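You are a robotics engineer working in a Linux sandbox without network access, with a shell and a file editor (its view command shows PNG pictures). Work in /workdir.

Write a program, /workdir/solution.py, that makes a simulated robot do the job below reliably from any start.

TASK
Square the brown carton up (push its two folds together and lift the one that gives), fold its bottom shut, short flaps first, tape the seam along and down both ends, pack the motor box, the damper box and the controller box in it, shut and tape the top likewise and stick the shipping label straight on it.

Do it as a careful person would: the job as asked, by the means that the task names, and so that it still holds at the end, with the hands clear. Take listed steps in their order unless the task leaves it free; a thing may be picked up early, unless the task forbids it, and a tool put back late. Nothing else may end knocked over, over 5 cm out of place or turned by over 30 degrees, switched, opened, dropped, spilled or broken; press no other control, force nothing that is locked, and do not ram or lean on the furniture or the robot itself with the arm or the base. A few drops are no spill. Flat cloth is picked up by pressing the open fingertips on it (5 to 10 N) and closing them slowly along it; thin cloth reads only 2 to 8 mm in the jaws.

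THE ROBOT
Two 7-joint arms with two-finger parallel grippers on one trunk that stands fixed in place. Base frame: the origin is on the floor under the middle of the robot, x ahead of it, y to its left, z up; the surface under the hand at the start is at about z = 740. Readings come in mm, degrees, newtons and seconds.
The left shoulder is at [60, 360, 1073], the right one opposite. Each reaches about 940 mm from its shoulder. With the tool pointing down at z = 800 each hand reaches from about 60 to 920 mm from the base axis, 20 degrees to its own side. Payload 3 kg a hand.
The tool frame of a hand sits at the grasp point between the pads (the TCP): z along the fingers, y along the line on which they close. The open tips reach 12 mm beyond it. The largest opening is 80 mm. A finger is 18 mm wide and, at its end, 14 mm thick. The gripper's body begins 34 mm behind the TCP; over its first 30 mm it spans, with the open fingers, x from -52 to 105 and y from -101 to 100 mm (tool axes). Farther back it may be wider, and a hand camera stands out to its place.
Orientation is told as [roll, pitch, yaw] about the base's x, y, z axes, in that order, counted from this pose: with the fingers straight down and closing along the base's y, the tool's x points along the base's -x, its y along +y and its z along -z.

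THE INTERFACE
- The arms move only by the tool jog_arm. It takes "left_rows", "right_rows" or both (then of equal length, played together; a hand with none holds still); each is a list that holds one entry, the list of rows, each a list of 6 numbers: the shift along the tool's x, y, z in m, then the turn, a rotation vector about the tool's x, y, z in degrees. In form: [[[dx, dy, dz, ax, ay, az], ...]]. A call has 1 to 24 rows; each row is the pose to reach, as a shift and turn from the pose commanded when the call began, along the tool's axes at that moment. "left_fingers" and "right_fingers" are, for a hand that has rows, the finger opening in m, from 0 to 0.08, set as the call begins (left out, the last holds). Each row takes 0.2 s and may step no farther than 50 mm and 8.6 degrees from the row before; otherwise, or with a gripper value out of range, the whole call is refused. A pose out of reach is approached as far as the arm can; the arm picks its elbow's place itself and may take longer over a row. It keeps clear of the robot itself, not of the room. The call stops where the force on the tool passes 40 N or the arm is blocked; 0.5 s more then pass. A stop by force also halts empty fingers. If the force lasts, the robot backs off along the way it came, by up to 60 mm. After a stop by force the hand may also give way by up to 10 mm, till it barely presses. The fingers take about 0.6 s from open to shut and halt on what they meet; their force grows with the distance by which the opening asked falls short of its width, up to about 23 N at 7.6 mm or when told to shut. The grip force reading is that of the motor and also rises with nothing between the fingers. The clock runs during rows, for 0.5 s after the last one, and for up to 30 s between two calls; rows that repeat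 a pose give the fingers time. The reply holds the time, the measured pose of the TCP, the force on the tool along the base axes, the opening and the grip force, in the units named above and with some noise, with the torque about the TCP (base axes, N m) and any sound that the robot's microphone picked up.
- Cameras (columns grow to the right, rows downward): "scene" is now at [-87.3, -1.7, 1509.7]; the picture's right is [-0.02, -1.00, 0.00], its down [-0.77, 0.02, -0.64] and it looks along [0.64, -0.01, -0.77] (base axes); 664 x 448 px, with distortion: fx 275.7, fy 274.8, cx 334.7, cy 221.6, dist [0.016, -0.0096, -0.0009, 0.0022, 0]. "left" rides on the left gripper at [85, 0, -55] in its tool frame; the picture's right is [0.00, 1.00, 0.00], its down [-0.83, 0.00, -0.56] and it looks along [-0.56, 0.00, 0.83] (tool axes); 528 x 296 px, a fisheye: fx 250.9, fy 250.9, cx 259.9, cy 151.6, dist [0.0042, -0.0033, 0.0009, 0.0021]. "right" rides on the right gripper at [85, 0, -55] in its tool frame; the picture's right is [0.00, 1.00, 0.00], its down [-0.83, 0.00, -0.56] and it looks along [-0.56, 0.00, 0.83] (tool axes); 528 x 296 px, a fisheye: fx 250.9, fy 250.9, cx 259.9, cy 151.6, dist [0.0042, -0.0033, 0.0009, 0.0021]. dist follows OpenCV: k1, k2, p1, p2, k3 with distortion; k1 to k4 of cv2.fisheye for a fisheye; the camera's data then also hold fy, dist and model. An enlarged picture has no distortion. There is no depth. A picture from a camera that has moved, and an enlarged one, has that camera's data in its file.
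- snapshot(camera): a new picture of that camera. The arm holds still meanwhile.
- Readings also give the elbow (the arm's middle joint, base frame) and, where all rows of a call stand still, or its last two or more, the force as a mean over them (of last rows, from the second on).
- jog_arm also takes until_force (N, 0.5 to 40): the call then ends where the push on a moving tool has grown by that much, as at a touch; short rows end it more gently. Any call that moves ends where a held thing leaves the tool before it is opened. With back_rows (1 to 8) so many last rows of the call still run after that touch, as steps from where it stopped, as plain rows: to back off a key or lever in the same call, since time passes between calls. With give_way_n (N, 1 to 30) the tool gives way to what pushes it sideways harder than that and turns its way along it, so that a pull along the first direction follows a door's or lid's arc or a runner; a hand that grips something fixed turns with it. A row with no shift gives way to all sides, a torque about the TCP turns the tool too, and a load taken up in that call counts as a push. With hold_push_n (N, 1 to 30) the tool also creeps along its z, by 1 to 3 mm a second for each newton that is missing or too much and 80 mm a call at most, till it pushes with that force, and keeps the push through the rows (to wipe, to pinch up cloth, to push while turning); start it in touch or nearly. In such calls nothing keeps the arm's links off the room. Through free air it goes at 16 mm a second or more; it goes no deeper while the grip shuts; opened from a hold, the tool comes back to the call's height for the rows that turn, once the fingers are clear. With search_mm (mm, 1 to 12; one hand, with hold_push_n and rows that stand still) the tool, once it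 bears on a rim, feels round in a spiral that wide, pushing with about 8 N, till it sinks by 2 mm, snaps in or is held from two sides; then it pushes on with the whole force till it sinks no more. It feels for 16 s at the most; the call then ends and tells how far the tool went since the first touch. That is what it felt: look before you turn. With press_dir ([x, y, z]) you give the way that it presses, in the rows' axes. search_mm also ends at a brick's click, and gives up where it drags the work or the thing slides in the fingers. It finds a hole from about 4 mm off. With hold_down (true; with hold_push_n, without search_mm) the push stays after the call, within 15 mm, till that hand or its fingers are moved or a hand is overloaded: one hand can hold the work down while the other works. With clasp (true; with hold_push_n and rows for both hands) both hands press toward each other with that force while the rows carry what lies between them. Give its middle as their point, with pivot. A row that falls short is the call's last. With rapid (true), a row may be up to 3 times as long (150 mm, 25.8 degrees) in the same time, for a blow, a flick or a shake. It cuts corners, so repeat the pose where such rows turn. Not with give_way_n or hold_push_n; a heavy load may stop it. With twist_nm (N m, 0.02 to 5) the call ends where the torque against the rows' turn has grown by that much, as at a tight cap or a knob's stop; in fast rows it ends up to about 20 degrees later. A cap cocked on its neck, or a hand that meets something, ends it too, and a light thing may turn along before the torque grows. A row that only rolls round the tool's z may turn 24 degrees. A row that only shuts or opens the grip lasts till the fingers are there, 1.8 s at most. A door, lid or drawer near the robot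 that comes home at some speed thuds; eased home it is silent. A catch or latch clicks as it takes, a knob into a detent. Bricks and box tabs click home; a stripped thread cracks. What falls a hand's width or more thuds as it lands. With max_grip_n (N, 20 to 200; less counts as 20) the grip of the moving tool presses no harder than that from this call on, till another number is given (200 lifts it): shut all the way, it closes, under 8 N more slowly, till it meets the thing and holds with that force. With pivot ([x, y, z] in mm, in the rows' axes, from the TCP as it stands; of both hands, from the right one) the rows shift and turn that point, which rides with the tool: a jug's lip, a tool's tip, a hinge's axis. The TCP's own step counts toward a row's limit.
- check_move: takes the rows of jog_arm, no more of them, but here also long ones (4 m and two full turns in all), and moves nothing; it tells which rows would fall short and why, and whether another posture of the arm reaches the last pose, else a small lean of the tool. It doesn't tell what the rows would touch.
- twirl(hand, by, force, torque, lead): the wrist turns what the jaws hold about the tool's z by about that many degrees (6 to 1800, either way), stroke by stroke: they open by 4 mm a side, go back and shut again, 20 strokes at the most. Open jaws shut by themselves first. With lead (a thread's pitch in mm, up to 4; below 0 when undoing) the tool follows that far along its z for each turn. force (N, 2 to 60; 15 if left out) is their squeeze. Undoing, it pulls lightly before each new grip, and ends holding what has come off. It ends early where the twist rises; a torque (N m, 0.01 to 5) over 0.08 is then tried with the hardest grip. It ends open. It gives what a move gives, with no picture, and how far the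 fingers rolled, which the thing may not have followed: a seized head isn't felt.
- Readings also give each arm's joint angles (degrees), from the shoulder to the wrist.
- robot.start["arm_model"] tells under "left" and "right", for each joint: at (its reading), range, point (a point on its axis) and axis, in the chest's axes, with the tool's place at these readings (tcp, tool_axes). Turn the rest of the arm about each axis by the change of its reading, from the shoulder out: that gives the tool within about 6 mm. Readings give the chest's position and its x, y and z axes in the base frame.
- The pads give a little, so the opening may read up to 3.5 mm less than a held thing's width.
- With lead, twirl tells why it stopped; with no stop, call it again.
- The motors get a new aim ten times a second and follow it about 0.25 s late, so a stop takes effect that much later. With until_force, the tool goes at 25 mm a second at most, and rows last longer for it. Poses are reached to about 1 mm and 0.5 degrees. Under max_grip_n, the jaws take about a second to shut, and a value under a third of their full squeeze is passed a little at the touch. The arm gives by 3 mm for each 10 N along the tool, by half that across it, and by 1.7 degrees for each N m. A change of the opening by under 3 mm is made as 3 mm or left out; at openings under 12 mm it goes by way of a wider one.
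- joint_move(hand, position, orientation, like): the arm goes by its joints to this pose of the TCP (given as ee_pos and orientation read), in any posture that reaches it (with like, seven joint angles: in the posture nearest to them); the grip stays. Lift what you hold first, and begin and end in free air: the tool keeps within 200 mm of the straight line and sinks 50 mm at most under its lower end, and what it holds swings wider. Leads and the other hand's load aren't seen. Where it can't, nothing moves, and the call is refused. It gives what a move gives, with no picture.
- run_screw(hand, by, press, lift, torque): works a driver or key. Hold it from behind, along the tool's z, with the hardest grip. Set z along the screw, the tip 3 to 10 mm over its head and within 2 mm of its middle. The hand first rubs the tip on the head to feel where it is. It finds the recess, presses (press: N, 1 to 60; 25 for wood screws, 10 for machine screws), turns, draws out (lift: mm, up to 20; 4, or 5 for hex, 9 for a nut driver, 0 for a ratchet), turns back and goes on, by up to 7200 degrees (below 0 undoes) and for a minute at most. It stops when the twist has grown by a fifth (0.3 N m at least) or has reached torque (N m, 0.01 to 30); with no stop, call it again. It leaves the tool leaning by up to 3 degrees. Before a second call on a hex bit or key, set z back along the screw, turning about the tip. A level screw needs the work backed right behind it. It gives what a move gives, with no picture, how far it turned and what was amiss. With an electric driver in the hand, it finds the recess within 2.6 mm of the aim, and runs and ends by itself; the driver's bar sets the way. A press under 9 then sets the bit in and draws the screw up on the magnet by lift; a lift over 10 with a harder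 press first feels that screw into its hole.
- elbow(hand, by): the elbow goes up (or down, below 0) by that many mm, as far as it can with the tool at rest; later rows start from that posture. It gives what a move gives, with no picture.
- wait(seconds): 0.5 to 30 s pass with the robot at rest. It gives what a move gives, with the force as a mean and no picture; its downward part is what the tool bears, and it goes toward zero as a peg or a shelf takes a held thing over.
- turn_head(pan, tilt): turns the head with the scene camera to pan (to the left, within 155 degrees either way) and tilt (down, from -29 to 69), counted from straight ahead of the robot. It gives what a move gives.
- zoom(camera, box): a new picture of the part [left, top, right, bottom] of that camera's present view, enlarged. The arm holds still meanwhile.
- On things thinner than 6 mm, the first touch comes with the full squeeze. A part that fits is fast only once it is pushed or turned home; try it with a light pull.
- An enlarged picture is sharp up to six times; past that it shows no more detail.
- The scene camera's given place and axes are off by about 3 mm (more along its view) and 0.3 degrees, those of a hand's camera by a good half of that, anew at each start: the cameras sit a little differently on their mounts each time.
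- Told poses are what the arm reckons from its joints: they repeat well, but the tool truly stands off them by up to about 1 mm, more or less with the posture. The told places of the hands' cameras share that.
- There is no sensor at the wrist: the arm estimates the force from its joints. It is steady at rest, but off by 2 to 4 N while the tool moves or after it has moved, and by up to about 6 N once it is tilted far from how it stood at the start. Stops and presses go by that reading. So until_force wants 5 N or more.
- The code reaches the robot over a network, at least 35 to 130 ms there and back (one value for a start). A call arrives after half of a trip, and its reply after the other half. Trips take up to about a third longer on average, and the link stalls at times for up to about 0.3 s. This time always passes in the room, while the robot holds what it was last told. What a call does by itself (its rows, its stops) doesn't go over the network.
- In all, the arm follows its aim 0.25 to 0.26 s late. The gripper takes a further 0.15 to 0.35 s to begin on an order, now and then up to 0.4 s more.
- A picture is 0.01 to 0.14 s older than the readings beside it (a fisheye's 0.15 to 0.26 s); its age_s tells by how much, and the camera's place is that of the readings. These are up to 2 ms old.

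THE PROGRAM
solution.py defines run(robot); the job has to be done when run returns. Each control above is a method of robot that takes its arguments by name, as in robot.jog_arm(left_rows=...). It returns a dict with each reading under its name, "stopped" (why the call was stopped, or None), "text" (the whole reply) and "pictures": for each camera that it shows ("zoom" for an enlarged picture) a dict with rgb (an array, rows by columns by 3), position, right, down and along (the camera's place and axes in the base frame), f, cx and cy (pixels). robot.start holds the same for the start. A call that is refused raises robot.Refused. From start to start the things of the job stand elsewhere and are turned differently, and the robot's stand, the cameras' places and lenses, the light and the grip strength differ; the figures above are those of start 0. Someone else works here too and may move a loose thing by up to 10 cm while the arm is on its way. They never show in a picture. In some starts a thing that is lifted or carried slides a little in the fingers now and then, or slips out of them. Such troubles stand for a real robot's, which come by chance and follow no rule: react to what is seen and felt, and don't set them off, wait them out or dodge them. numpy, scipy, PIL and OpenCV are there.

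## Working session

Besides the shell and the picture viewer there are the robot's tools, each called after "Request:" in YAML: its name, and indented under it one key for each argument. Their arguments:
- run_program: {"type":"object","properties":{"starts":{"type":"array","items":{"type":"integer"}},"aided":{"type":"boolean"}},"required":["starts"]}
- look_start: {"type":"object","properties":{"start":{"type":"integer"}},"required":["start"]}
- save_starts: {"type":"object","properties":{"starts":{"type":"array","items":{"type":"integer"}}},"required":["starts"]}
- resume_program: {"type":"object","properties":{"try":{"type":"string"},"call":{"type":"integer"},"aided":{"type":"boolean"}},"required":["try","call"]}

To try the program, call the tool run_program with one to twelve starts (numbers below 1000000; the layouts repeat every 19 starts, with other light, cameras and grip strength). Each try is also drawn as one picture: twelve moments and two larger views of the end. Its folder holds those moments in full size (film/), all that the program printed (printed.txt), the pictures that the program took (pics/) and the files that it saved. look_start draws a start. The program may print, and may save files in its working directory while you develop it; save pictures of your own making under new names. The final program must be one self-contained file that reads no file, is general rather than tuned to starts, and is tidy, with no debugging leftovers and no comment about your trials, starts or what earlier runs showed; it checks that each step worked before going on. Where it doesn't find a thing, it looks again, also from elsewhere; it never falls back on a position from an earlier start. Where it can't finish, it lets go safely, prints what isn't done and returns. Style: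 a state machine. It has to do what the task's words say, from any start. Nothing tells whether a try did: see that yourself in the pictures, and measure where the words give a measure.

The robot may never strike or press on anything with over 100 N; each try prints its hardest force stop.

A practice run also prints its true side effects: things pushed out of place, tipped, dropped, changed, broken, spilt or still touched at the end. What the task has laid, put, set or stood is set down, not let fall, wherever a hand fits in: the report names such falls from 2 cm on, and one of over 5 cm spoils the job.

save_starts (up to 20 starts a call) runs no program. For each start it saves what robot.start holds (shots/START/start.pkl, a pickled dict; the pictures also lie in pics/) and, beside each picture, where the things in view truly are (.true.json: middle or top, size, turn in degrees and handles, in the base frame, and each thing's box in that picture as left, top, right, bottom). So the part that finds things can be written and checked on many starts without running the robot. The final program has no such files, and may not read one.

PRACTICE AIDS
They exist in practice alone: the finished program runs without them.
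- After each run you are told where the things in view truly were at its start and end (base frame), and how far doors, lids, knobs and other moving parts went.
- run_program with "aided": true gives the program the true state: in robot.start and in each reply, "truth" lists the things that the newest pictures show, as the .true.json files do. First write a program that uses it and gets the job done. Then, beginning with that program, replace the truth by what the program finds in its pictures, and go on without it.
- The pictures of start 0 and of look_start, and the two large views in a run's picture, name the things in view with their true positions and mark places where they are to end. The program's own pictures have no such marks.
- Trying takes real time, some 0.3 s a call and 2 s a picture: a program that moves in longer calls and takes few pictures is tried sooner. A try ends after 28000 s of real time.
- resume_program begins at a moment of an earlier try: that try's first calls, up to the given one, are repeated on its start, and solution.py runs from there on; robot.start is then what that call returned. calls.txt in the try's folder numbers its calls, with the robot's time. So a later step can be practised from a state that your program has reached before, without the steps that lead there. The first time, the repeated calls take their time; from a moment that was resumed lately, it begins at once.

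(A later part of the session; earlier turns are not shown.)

```bash
cd /workdir && wc -l src/*.py && cat src/a_geometry.py src/b_kinematics.py src/c_things.py
```

```text
   94 src/a_geometry.py
   62 src/b_kinematics.py
  213 src/c_things.py
  195 src/d_poses.py
  126 src/e_arms.py
  201 src/f_plans.py
  312 src/g_eyes.py
  738 src/h_job.py
 1941 total
"""Square up, shut, tape, pack and label a carton with two arms.

Lengths are in mm and angles in degrees, in the base frame. A pose is a pair (position, rotation
matrix) of a hand's tool frame.
"""
import re
from collections import Counter
from dataclasses import dataclass, field, replace
from itertools import product

import cv2
import numpy as np
from scipy.ndimage import binary_fill_holes
from scipy.spatial.transform import Rotation

X, Y, Z = np.eye(3)
HANDS = ("left", "right")
SIDE = {"left": 1, "right": -1}
OTHER = {"left": "right", "right": "left"}
TABLE = 740.0


class Trouble(Exception):
    """A step did not go as it should."""


# ---------------------------------------------------------------- geometry

def sin(angle):
    return np.sin(np.radians(angle))


def cos(angle):
    return np.cos(np.radians(angle))


def wrap(angle, period=360):
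    return (angle + period / 2) % period - period / 2


def unit(vector):
    return np.asarray(vector, float) / np.linalg.norm(vector)


def heading(angle):
    return np.array([cos(angle), sin(angle), 0.0])


def bearing(vector):
    return np.degrees(np.arctan2(vector[1], vector[0]))


def turn(axis, angle):
    return Rotation.from_rotvec(unit(axis) * angle, degrees=True).as_matrix()


def frame(fingers, camera):
    """Tool axes with the fingers along one direction and the camera towards the other."""
    z = unit(fingers)
    x = unit(camera - z * (camera @ z))
    return np.column_stack([x, np.cross(z, x), z])


def pitched(side, lean=0):
    """Fingers down, camera towards `side`, the hand leaning that way."""
    return frame(-Z * cos(lean) - side * sin(lean), side * cos(lean) - Z * sin(lean))


def rolled(side, lean=0):
    """Fingers down, jaws along `side`, the hand leaning that way, camera to the right of it."""
    return frame(-Z * cos(lean) - side * sin(lean), np.cross(side, Z))


def placed(point, axes, spot):
    """The pose that puts a spot of the tool on a point."""
    return point - axes @ np.asarray(spot, float), axes


def touching(point, axes, normal):
    """The pose in which the rounded fingertips touch a surface at a point between them."""
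    return placed(point + normal * (4 + 5 * abs(normal @ axes[:, 0])), axes, (0, 0, 8))


def shifted(pose, shift):
    return pose[0] + shift, pose[1]


def between(a, b, share):
    rotation = Rotation.from_matrix(a[1].T @ b[1]).as_rotvec()
    return a[0] + (b[0] - a[0]) * share, a[1] @ Rotation.from_rotvec(rotation * share).as_matrix()


def grid(xs, ys, zs):
    return np.array(list(product(xs, ys, zs)), float)


# ---------------------------------------------------------------- kinematics

SHOULDER = {"left": np.array([60.0, 360, 1073]), "right": np.array([60.0, -360, 1073])}
GOOD_RANGE = np.array([[-120, 120], [-99, 99], [-140, 140], [25, 174], [-164, 164], [-10, 179],
                       [-209, 119]])
UPPER_ARM, FOREARM, WRIST = np.array([[82.5, 0, 316], [-82.5, 0, 384], [-88, 0, 207]])
WRIST_RADIUS = 52


def about(axis, angles):
    return Rotation.from_rotvec(np.outer(angles, axis)).as_matrix()


def postures(hand, pose):
    """Joint angles that reach a pose, with a mark each: far from the limits, elbow up."""
    mirror = np.diag([1, -SIDE[hand], 1])
    q7 = np.radians(np.arange(-208, 119, 2.0))
    flange = mirror @ pose[1] @ mirror @ about(Z, -q7)
    span = mirror @ (SHOULDER[hand] - pose[0]) + flange @ WRIST
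    upper, fore = np.linalg.norm(UPPER_ARM), np.linalg.norm(FOREARM)
    bend = ((span ** 2).sum(1) - upper ** 2 - fore ** 2) / (2 * upper * fore)
    q4 = np.arccos(np.clip(bend, -1, 1)) + np.arccos(316 / upper) + np.arccos(384 / fore)
    in_forearm = -about(Y, -q4) @ UPPER_ARM - FOREARM
    in_flange = np.einsum("nji,nj->ni", flange, span)
    rise = in_forearm[:, 2] / np.hypot(in_flange[:, 0], in_flange[:, 2])
    reached = (np.abs(bend) < 1) & (np.abs(rise) < 1)
    joints, marks = [], []
    for branch in (1, -1):
        q6 = np.arctan2(-in_flange[:, 0], in_flange[:, 2]) + branch * np.arccos(np.clip(rise, -1, 1))
        tipped = np.einsum("nij,nj->ni", about(Y, q6), in_flange)
        q5 = np.arctan2(in_forearm[:, 1], in_forearm[:, 0]) - np.arctan2(tipped[:, 1], tipped[:, 0])
        arm = flange @ about(Y, -q6) @ about(Z, -q5) @ about(Y, -q4)
        line = span / np.linalg.norm(span, axis=1, keepdims=True)
        elbow = arm @ UPPER_ARM
        swivel = np.degrees(np.arctan2((elbow * np.cross(Z, line)).sum(1),
                                       elbow[:, 2] - (elbow * line).sum(1) * line[:, 2]))
        for sign in (1, -1):
            q = np.degrees(np.column_stack([
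                np.arctan2(sign * arm[:, 1, 2], sign * arm[:, 0, 2]),
                sign * np.arccos(np.clip(arm[:, 2, 2], -1, 1)),
                np.arctan2(sign * arm[:, 2, 1], -sign * arm[:, 2, 0]), q4, q5, q6, q7]))
            q[:, 4:6] = wrap(q[:, 4:6])
            margin = np.minimum(q - GOOD_RANGE[:, 0], GOOD_RANGE[:, 1] - q).min(1)
            mark = np.minimum(margin, 45) - 0.006 * (swivel - 10) ** 2 - 0.03 * np.abs(q[:, 2])
            joints.append(q[reached])
            marks.append(mark[reached])
    return np.vstack(joints), np.concatenate(marks)


def best_posture(hand, pose):
    joints, marks = postures(hand, pose)
    if not len(marks):
        raise Trouble(f"the {hand} arm cannot reach there")
    return joints[marks.argmax()]


def wrist_points(hand, pose, joints):
    """The axis of the wrist's housing, which stands out on the arm's inner side."""
    flange = pose[1] @ turn(Z, SIDE[hand] * joints[6])
    return pose[0] - (WRIST + SIDE[hand] * grid((0,), (0, 45, 90), (0,))) @ flange.T


# ---------------------------------------------------------------- things

@dataclass(frozen=True)
class Thing:
    """Something on the table. Its own axes are e, along its yaw, and n, to the left of that."""
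    x: float
    y: float
    yaw: float

    @property
    def e(self):
        return heading(self.yaw)

    @property
    def n(self):
        return heading(self.yaw + 90)

    def at(self, along=0, across=0, up=0):
        return np.array([self.x, self.y, TABLE + up]) + along * self.e + across * self.n

    def spread(self, points):
        """Points given in the thing's own axes, in the base frame."""
        return self.at() + points @ np.array([self.e, self.n, Z])

    def part(self, along, across, *size):
        return Block(*self.at(along, across)[:2], self.yaw, *size)

    def moved(self, shift):
        return replace(self, x=self.x + shift[0], y=self.y + shift[1])

    def offset(self, other):
        return np.hypot(self.x - other.x, self.y - other.y)

    def toward(self, other, share):
        return replace(self, x=self.x + (other.x - self.x) * share, y=self.y + (other.y - self.y) * share,
                       yaw=self.yaw + (other.yaw - self.yaw) * share)


@dataclass(frozen=True)
class Block(Thing):
    length: float
    width: float
    height: float
    base: float = 0

    def solids(self):
        return [self.spread(grid((-self.length / 2, self.length / 2), (-self.width / 2, self.width / 2),
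                                 (self.base, self.base + self.height)))]

    def blocks(self):
        return [self]

    def quarter_turns(self):
        """The same block, told with its axes in each of the four directions."""
        sizes = [(self.length, self.width), (self.width, self.length)] * 2
        return [replace(self, yaw=wrap(self.yaw + 90 * turns), length=length, width=width)
                for turns, (length, width) in enumerate(sizes)]

    def lengthwise(self):
        """Those of its quarter turns in which e lies along its longer side."""
        return [turned for turned in self.quarter_turns() if turned.width <= turned.length]

    def points(self):
        """Points all over its footprint, on the table and at the height to which it is lifted."""
        shares = np.linspace(-0.5, 0.5, 5)
        return self.spread(grid(shares * self.length, shares * self.width, (0, 75)))

    def distance(self, points):
        """How near some points come. Heights are known well, so a gap in height counts double."""
        local = (points - self.at()) @ np.array([self.e, self.n, Z]).T
        outside = (np.abs(local) - (self.length / 2, self.width / 2, self.height)) * (1, 1, 2)
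        return (np.linalg.norm(np.maximum(outside, 0), axis=1) + np.minimum(outside.max(1), 0)).min()


@dataclass(frozen=True)
class Gun(Thing):
    """The tape gun on its side; e runs from the handle to the roller."""

    def solids(self):
        """Its red parts: the handle and the hub of the roll."""
        hub = [36 * X + 10 * Y + 55 * Z + 38 * heading(angle) for angle in range(0, 360, 20)]
        return [self.spread(grid((-152, -26), (-29, -7), (12, 46))), self.spread(np.array(hub))]

    def blocks(self):
        return [self.part(-89, -18, 126, 24, 48), self.part(36, 10, 106, 106, 58),
                self.part(110, -30, 90, 66, 58)]


@dataclass(frozen=True)
class Label(Thing):
    """The shipping label on its feeder; e points to the end that stands free."""
    up: float = 75

    def solids(self):
        return [self.spread(grid((-57, 57), (-38, 38), (self.up,)))]

    def blocks(self):
        return [self.part(-26, 0, 118, 120, 75), self.part(0, 0, 114, 76, 76)]


LYING, BOTTOM_UP, ON_END, UPRIGHT = "lying", "bottom up", "on end", "upright"
LONG, SHORT, CARD, FLAP = 220.0, 150.5, 3.5, 75.0
LONG_HINGE, SHORT_HINGE = 51.3, 47.5


@dataclass(frozen=True)
class Carton(Thing):
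    """The carton. Lying, x and y are the middle of the wall it lies on; else those of its outline.

    shear is the angle between its walls; the flap angles are those of the upper flaps, left,
    right, near and far, counted inward from straight up.
    """
    stance: str
    shear: float = 90
    left: float = 0
    right: float = 0
    near: float = 0
    far: float = 0
    sealed: bool = False

    @property
    def rim(self):
        """Height of the upper long flaps' hinges."""
        return 2 * LONG_HINGE + (FLAP if self.stance == BOTTOM_UP else 1)

    @property
    def outline(self):
        """Length along e and height of the carton with one end shut and the other open."""
        size = LONG + 2 * CARD, 2 * LONG_HINGE + 1 + FLAP
        return size[::-1] if self.stance == ON_END else size

    def solids(self):
        """The corners of its walls and flaps."""
        slant = heading(self.shear) * SHORT / 2
        lower = 90 if self.stance == UPRIGHT else 0
        panels = []
        for middle, along, size, hinge, upper in (
                (slant, -X, LONG, LONG_HINGE, self.left), (-slant, X, LONG, LONG_HINGE, self.right),
                (-X * LONG / 2, -unit(slant), SHORT, SHORT_HINGE, self.near),
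                (X * LONG / 2, unit(slant), SHORT, SHORT_HINGE, self.far)):
            out = np.cross(along, Z)
            middle = middle + out * CARD / 2
            panels.append(middle + grid((-.5, .5), (-.5, .5), (-1, 1)) @ [along * size, out * CARD, Z * hinge])
            for end, angle in ((Z, upper), (-Z, lower)):
                axes = [along * (size - 3), (out * cos(angle) + end * sin(angle)) * CARD,
                        (end * cos(angle) - out * sin(angle)) * FLAP]
                panels.append(middle + end * hinge + grid((-.5, .5), (-.5, .5), (0, 1)) @ axes)
        panels = np.array(panels)
        if self.stance == LYING:
            panels = (panels + slant + CARD * Y) @ [X, Z, -Y]
        elif self.stance == ON_END:
            panels = panels @ [-Z, Y, X] + (FLAP / 2 - 0.5, 0, LONG / 2 + CARD)
        else:
            panels = panels + Z * (self.rim - LONG_HINGE)
        return list(self.spread(panels))

    def points(self):
        """Points all over its walls and flaps."""
        weights = np.array([np.kron(np.kron([a, 1 - a], [.5, .5]), [b, 1 - b])
                            for a in np.linspace(0, 1, 7) for b in (0, .5, 1)])
        return np.vstack(weights @ np.array(self.solids()))

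    def blocks(self):
        corners = (np.vstack(self.solids()) - self.at()) @ np.array([self.e, self.n, Z]).T
        low, high = corners.min(0), corners.max(0)
        return [self.part(*(low + high)[:2] / 2, *(high - low)[:2], high[2])]


BOX_SIZES = {"motor box": (56, 56, 50), "damper box": (70, 45, 35), "controller box": (90, 52, 30)}

# What stands round the free part of the table, from its front left corner: the next work place,
# the outgoing parcel and two spare rolls of tape.
NEIGHBOURS = [(300, 210, 600, 400, 45), (560, -135, 170, 170, 70), (510, -885, 108, 108, 48), (600, -785, 108, 108, 48)]


@dataclass(frozen=True)
class Bench:
    """The free part of the table: its front and left edges, and the foot of the leaflet at its back."""
    front: float
    left: float
    leaflet: Block

    def holds(self, box):
        x, y, _ = box.points().T
        return x.min() > self.front + 10 and y.min() > self.left - 895 and y.max() < self.left

    def blocks(self):
        slope = [self.leaflet.part(100 + 0.64 * (height - 54), 0, 200, self.leaflet.width, height)
                 for height in range(54, 271, 54)]
        columns = [Block(*SHOULDER[hand][:2], 0, 230, 230, 600) for hand in HANDS]
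        neighbours = [Block(self.front + ahead, self.left + across, 0, *size) for ahead, across, *size in NEIGHBOURS]
        return slope + columns + neighbours


HAND_BODY = np.vstack([
    grid((-20, 20), np.linspace(-101, 101, 15), (-34,)),
    grid((-30, 30), np.linspace(-98, 98, 9), (-70, -100)),
    grid((-52,), (-13, 13), (-45, -85)),
    [(x, y, z) for y in (-14, 14) for x, z in ((50, -58), (75, -58), (95, -45), (110, -65), (88, -80))],
    [(52 * cos(a), 52 * sin(a), z) for a in range(0, 360, 45) for z in (-110, -160, -210, -260)]])


def hand_points(pose, opening=80):
    half = opening / 2
    fingers = np.vstack([grid((-9, 9), (-half - 14, -half, half, half + 14), (12, 0)),
                         grid((-10, 10), (-half - 24, half + 24), (-20,))])
    return pose[0] + np.vstack([HAND_BODY, fingers]) @ pose[1].T


def clearance(points, things):
    return min((block.distance(points) for thing in things for block in thing.blocks()), default=999)
```

```bash
cd /workdir && cat src/d_poses.py src/e_arms.py
```

```text
# ---------------------------------------------------------------- where the hands go

def pressing_pose(carton, spot, camera, up=0):
    """Shut fingertips on the flat carton, to slide it."""
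    return placed(carton.at(*spot, 10.5 + spot[0] / 60 + up), pitched(heading(carton.yaw + camera)), (0, 0, 12))


def raking_pose(box, lean, aside, twist, gap=0, back=0):
    """Shut fingertips behind a box, to push it along its e; the hand leans over it, or stands upright and twisted."""
    point = box.at(-box.length / 2 - gap - 14 * abs(sin(twist)), aside, box.height)
    return placed(point, pitched(-heading(box.yaw + twist), -lean), (-9 * cos(twist), 0, back - 6 + lean / 9))


def backing_pose(carton, shear, back=0, up=0):
    """The left fingertips behind the lying carton's left fold, leaning away as the wall comes up."""
    lean = np.interp(shear, (32, 60), (0, 22))
    point = carton.at(-LONG / 2 - 1 - back, 0, 2 + up + 18 * sin(lean))
    return placed(point, pitched(-carton.e, lean), (-9, 0, 12))


def raising_pose(carton, shear, push=0, up=0):
    """One right finger behind the right fold and, once that is up, the other on the upper wall."""
    depth = np.interp(shear, (2, 15, 30, 60, 78, 100, 135), (-3.7, -3, 1, 7.5, 12.5, 13.5, 15))
    along = LONG / 2 + SHORT * cos(shear) + CARD * sin(shear) + depth * max(-0.18, -cos(shear) / sin(shear))
    height = CARD + SHORT * sin(shear) - CARD * cos(shear) - depth
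    return placed(carton.at(along - push, 0, height + up), rolled(carton.e, 10), (0, -40, 12))


def lifting_pose(carton, back=0):
    """The left jaws round the upper flap on the near side of the lying carton."""
    point = carton.at(SHORT * cos(carton.shear), -107, 1.5 * CARD + SHORT * sin(carton.shear))
    return placed(point, frame(heading(carton.yaw + 75), -carton.e), (0, 0, back))


def tipping_way(carton, shift, swing, site):
    """The left hand's way with the lying carton: up, tipped while it shifts and swings, and down on a site."""
    point, axes = lifting_pose(carton)
    middle = carton.at(SHORT / 2 * cos(carton.shear), 0, CARD + SHORT / 2 * sin(carton.shear))
    start, end = Thing(*middle[:2], carton.yaw), Thing(*(middle[:2] + shift), carton.yaw + swing)
    keys = ([(start, 110, 0)] + [(start.toward(end, pitch / 65), 168, pitch) for pitch in (15, 40, 65)]
            + [(end, 145, 90), (site, 140, 90), (site, LONG_HINGE + FLAP, 90)])
    return [placed(place.at(up=height), turn(place.e, -pitch) @ turn(Z, place.yaw - carton.yaw) @ axes,
                   axes.T @ (middle - point)) for place, height, pitch in keys]


def pinching_pose(carton, back=0):
    """The left jaws round the left long flap, from above."""
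    flap = Z * cos(carton.left) - carton.n * sin(carton.left)
    axes = frame(carton.e * sin(15) - flap * cos(15), -carton.e)
    return placed(carton.at(-10, 77, carton.rim) + 56 * flap, axes, (0, 0, back))


def short_flap_pose(carton, hand, angle, radius, lean=15, gap=0):
    """A hand's inner finger on the outside of its short flap."""
    out = -SIDE[hand] * carton.e
    point = (carton.at(up=carton.rim - 4) + out * LONG / 2 + radius * (Z * cos(angle) - out * sin(angle))
             + (7.75 + gap) * (out * cos(angle) + Z * sin(angle)))
    return placed(point, rolled(out, lean), (0, 47, 6))


def long_flap_pose(carton, hand, angle, radius=None):
    """A hand's fingertips on the outside of its long flap."""
    out = SIDE[hand] * carton.n
    radius = radius or np.interp(angle, (35, 50, 70, 86), (58, 52, 42, 38))
    normal = out * cos(angle) + Z * sin(angle)
    point = carton.at(up=carton.rim) + 77 * out + radius * (Z * cos(angle) - out * sin(angle))
    return touching(point + normal * CARD / 2, pitched(out, np.interp(angle, (-60, 0), (50, 35))), normal)


def spreading_pose(carton, hand, angle, radius, gap=0):
    """A hand's fingertips on the inside of its long flap, which stands out by `angle`."""
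    out = SIDE[hand] * carton.n
    normal = Z * sin(angle) - out * cos(angle)
    point = carton.at(up=carton.rim) + 75 * out + radius * (Z * cos(angle) + out * sin(angle))
    return touching(point + gap * normal, pitched(out, 22), normal)


def seam_holding_pose(carton, up):
    """The left fingertips on both long flaps near the close end of the seam."""
    axes = pitched(heading(carton.yaw + 140), 35)
    return placed(carton.at(-65, 0, carton.rim + up), axes, (7.3, 0, 11.3))


def side_holding_pose(carton, up, out=0):
    """The left fingertips on the carton's left edge, clear of the tape."""
    return placed(carton.at(30, 64 + out, carton.rim + up), pitched(carton.n, 35), (7.3, 0, 11.3))


GUN_LEAN = 18.5
ROLLER = np.array([-171.5, -32, 0])


def gun_grip(gun, back=0, lean=GUN_LEAN):
    """The jaws on the handle. The roll bears on a finger and the handle's end on the camera's housing."""
    return gun.at(-30 - back, -18, 29), pitched(-gun.e, lean)


def taping_pose(carton, along, up, tilt=0, longer=0):
    """The right hand with the gun's roller at a place in the plane of the seam."""
    axes = frame(carton.n, Z * cos(tilt) - carton.e * sin(tilt))
    point, _ = placed(carton.at(along, 0, carton.rim + up), axes, ROLLER - longer * X)
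    return point, axes @ turn(Y, -GUN_LEAN)


def clasping_pose(carton, hand, roll, lift, gap):
    """A hand's fingertips on its side wall, the carton rolled away from the robot by `roll`."""
    length, height = carton.outline
    along, up = (-3, 25) if carton.stance == ON_END else (-30, 40)
    out, rolling = SIDE[hand] * carton.n, turn(carton.n, roll)
    middle = carton.at(up=(height * cos(roll) + length * sin(roll)) / 2 + lift)
    point = middle + rolling @ (along * carton.e + up * Z) + out * (SHORT / 2 + CARD + gap)
    camera = rolling @ -carton.e
    slant = roll / 8 - (max(0, carton.yaw - 20) if hand == "left" else 0)
    return touching(point, turn(np.cross(out, camera), slant) @ frame(-out, camera), out)


def box_grip(box, lean=0, along=0, dip=10):
    return box.at(along, 0, box.base + box.height - dip), pitched(box.e, -lean)


@dataclass(frozen=True)
class Berth:
    """Where a box goes in the carton, and the hold on it that keeps the hand off the walls."""
    across: float
    base: float
    sidestep: float
    hold: tuple


BERTHS = {"motor box": Berth(42, 5, 0, (30, -8, 7)),
          "damper box": Berth(-24, 7, -8, (18, 25, 4)),
          "controller box": Berth(25, 55, 0, (20, -5, 7))}


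def packed_box(carton, name):
    berth = BERTHS[name]
    return Block(*carton.at(0, berth.across)[:2], carton.yaw + 90, *BOX_SIZES[name], berth.base)


def packing_way(name, box, carton):
    """The right hand's way with a box: up, and round to over the carton."""
    hold = BERTHS[name].hold
    grip, goal = box_grip(box, *hold), box_grip(packed_box(carton, name), *hold)
    height = carton.at(up=carton.rim + FLAP + 16 + box.height)[2]
    lifted = shifted(grip, Z * (height - grip[0][2]))
    return [lifted] + swinging("right", lifted, (np.array([carton.x, carton.y, height]), goal[1]), grip)


def stuck_label(carton):
    return Label(*carton.at(0, 35)[:2], carton.yaw, carton.rim + 1.7)


@dataclass(frozen=True)
class Pinch:
    """How the right hand takes the label: its pitch, its camera's side and its slew in the label's plane."""
    pitch: float
    side: int
    slew: float


def peeling_pose(label, pinch, out, up):
    """The jaws above and below the label's free end."""
    axes = frame(-label.e * cos(pinch.pitch) - Z * sin(pinch.pitch), pinch.side * label.n)
    return label.at(out, 0, label.up + up), axes @ turn(Y, -pinch.side * pinch.slew)


def laying_pose(label, pinch, out, up):
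    """The jaws that hold the label by one end, `out` from where its other end is to lie."""
    return peeling_pose(label, replace(pinch, pitch=55), out - 57, up)


def dabbing_pose(label, along, across, up):
    """The left fingertips on the label, leaning away from the right hand."""
    return touching(label.at(along, across, label.up + up), pitched(heading(label.yaw + 150), 30), Z)


def viewing_pose(point, distance, azimuth):
    """A hand with its camera looking down at a point from one side."""
    side = heading(azimuth)
    return placed(point + distance * (side * cos(57) + Z * sin(57)), pitched(side, 8), (85, 0, -55))


def swinging(hand, start, end, taken):
    """Poses from one to the other, turning the way round that the wrist can since it took up a pose."""
    def wrist_yaw(pose):
        joints, marks = postures(hand, pose)
        return bearing(pose[0] - SHOULDER[hand]) + SIDE[hand] * (joints[marks.argmax(), 6] if len(marks) else 0)

    rough = wrist_yaw(end) - wrist_yaw(taken)
    angle = rough + wrap(bearing(end[1][:, 0]) - bearing(start[1][:, 0]) - rough)
    unturned = end[0], turn(Z, -angle) @ end[1]
    steps = [(between(start, unturned, share), share) for share in (0.25, 0.5, 0.75, 1)]
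    return [(point, turn(Z, angle * share) @ axes) for (point, axes), share in steps]


# ---------------------------------------------------------------- moving

GIVE = 0.3
WARY = {"until_force": 14}
FINGERS_DOWN = np.diag([-1.0, 1, -1])
REST = {"left": (np.array([390.0, 600, 1120]), pitched(heading(150))),
        "right": (np.array([430.0, -500, 1120]), pitched(heading(-135)))}


class Slip(Trouble):
    """What a hand held has left it."""


class Arms:
    """Both arms, moved by poses in the base frame."""

    def __init__(self, robot):
        self.robot = robot
        self.reading = robot.start
        self.aim = {hand: self.pose(hand) for hand in HANDS}
        self.heard = Counter()

    def pose(self, hand):
        axes = Rotation.from_euler("xyz", self.reading[f"{hand}_orientation"], degrees=True).as_matrix()
        return np.array(self.reading[f"{hand}_ee_pos"], float), axes @ FINGERS_DOWN

    def force(self, hand):
        return np.array(self.reading[f"{hand}_wrist_force"], float)

    def width(self, hand):
        return self.reading[f"{hand}_grip_width"]

    def settle(self, reply, aims):
        """Take in a move's reply; raise if the move did not get through."""
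        self.reading = reply
        self.aim.update(aims)
        for sounds in re.findall("heard: (.*)", reply["text"]):
            self.heard.update(re.findall(r"\w+", sounds))
        astray = "out of reach" in reply["text"] and any(
            np.linalg.norm(self.pose(hand)[0] - aim[0]) > 8 for hand, aim in aims.items())
        if reply["stopped"] or astray:
            self.aim.update({hand: self.pose(hand) for hand in aims})
            reason = reply["stopped"] or "a pose was out of reach"
            raise Slip(reason) if "left the tool" in reason else Trouble(reason)

    def glide(self, step=40, swing=7, grip=None, mode=(), **ways):
        """Take one hand, or both in step, through poses: at most `step` and `swing` a row."""
        paths = {hand: [self.aim[hand]] for hand in ways}
        for goals in zip(*ways.values()):
            legs = [(hand, paths[hand][-1], goal) for hand, goal in zip(ways, goals)]
            rows = int(np.ceil(max(max(1, np.linalg.norm(b[0] - a[0]) / step,
                                       np.degrees(Rotation.from_matrix(a[1].T @ b[1]).magnitude()) / swing)
                                   for _, a, b in legs)))
            for hand, a, b in legs:
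                paths[hand] += [between(a, b, (row + 1) / rows) for row in range(rows)]
        for first in range(1, len(paths[next(iter(ways))]), 24):
            call, aims = dict(mode), {}
            for hand, path in paths.items():
                (origin, axes), poses = self.aim[hand], path[first:first + 24]
                call[f"{hand}_rows"] = [[
                    (axes.T @ (point - origin) / 1000).tolist()
                    + Rotation.from_matrix(axes.T @ turned).as_rotvec(degrees=True).tolist()
                    for point, turned in poses]]
                if grip is not None and first == 1:
                    call[f"{hand}_fingers"] = min(80.0, grip) / 1000
                aims[hand] = poses[-1]
            self.settle(self.robot.jog_arm(**call), aims)

    def move(self, hand, *poses, **how):
        self.glide(**{hand: poses}, **how)

    def press(self, hand, force, *poses, **how):
        """Go through poses, creeping along the fingers so as to press with a force."""
        self.move(hand, *poses, mode={"hold_push_n": force}, **how)
        point, axes = self.aim[hand]
        creep = (self.pose(hand)[0] - point - GIVE * self.force(hand)) @ axes[:, 2]
        self.aim[hand] = point + creep * axes[:, 2], axes

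    def lower(self, hand, pose):
        """Go down to a pose with something in the hand, or until that stands on something."""
        try:
            self.move(hand, pose, step=5, mode=WARY)
        except Trouble:
            if self.aim[hand][0][2] > pose[0][2] + 25:
                raise

    def bear_down(self, hand, force):
        """Let a level hand rise or sink till it bears down with a force; tell how far it rose."""
        point, axes = self.aim[hand]
        self.move(hand, *[self.aim[hand]] * 8, mode={"hold_push_n": force, "press_dir": (axes.T @ -Z).tolist()})
        rise = (self.pose(hand)[0] - point - GIVE / 2 * self.force(hand))[2]
        self.aim[hand] = point + rise * Z, axes
        return rise

    def move_both(self, pose_of, thing, *keys, **how):
        """Both hands through the poses that pose_of(thing, hand, *key) gives."""
        self.glide(**{hand: [pose_of(thing, hand, *key) for key in keys] for hand in HANDS}, **how)

    def shift(self, hand, *shifts, **how):
        self.move(hand, *[shifted(self.aim[hand], shift) for shift in shifts], **how)

    def grip(self, hand, opening):
        self.move(hand, *[self.aim[hand]] * 3, grip=opening)
        return self.width(hand)

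    def travel(self, hand, poses, then=None):
        """Go through free air to the first of some poses that has a way, in the posture for the pose to come."""
        for pose in poses:
            angles = Rotation.from_matrix(pose[1] @ FINGERS_DOWN).as_euler("xyz", degrees=True)
            try:
                reply = self.robot.joint_move(hand=hand, position=pose[0].tolist(), orientation=angles.tolist(),
                                              like=best_posture(hand, then or pose).tolist())
            except self.robot.Refused:
                continue
            return self.settle(reply, {hand: pose})
        raise Trouble(f"the {hand} arm finds no way there")

    def raise_elbow(self, hand):
        self.settle(self.robot.elbow(hand=hand, by=150), {})

    def rest(self, *hands):
        for hand in hands:
            if np.linalg.norm(self.aim[hand][0] - REST[hand][0]) > 1:
                self.travel(hand, [REST[hand]])
```

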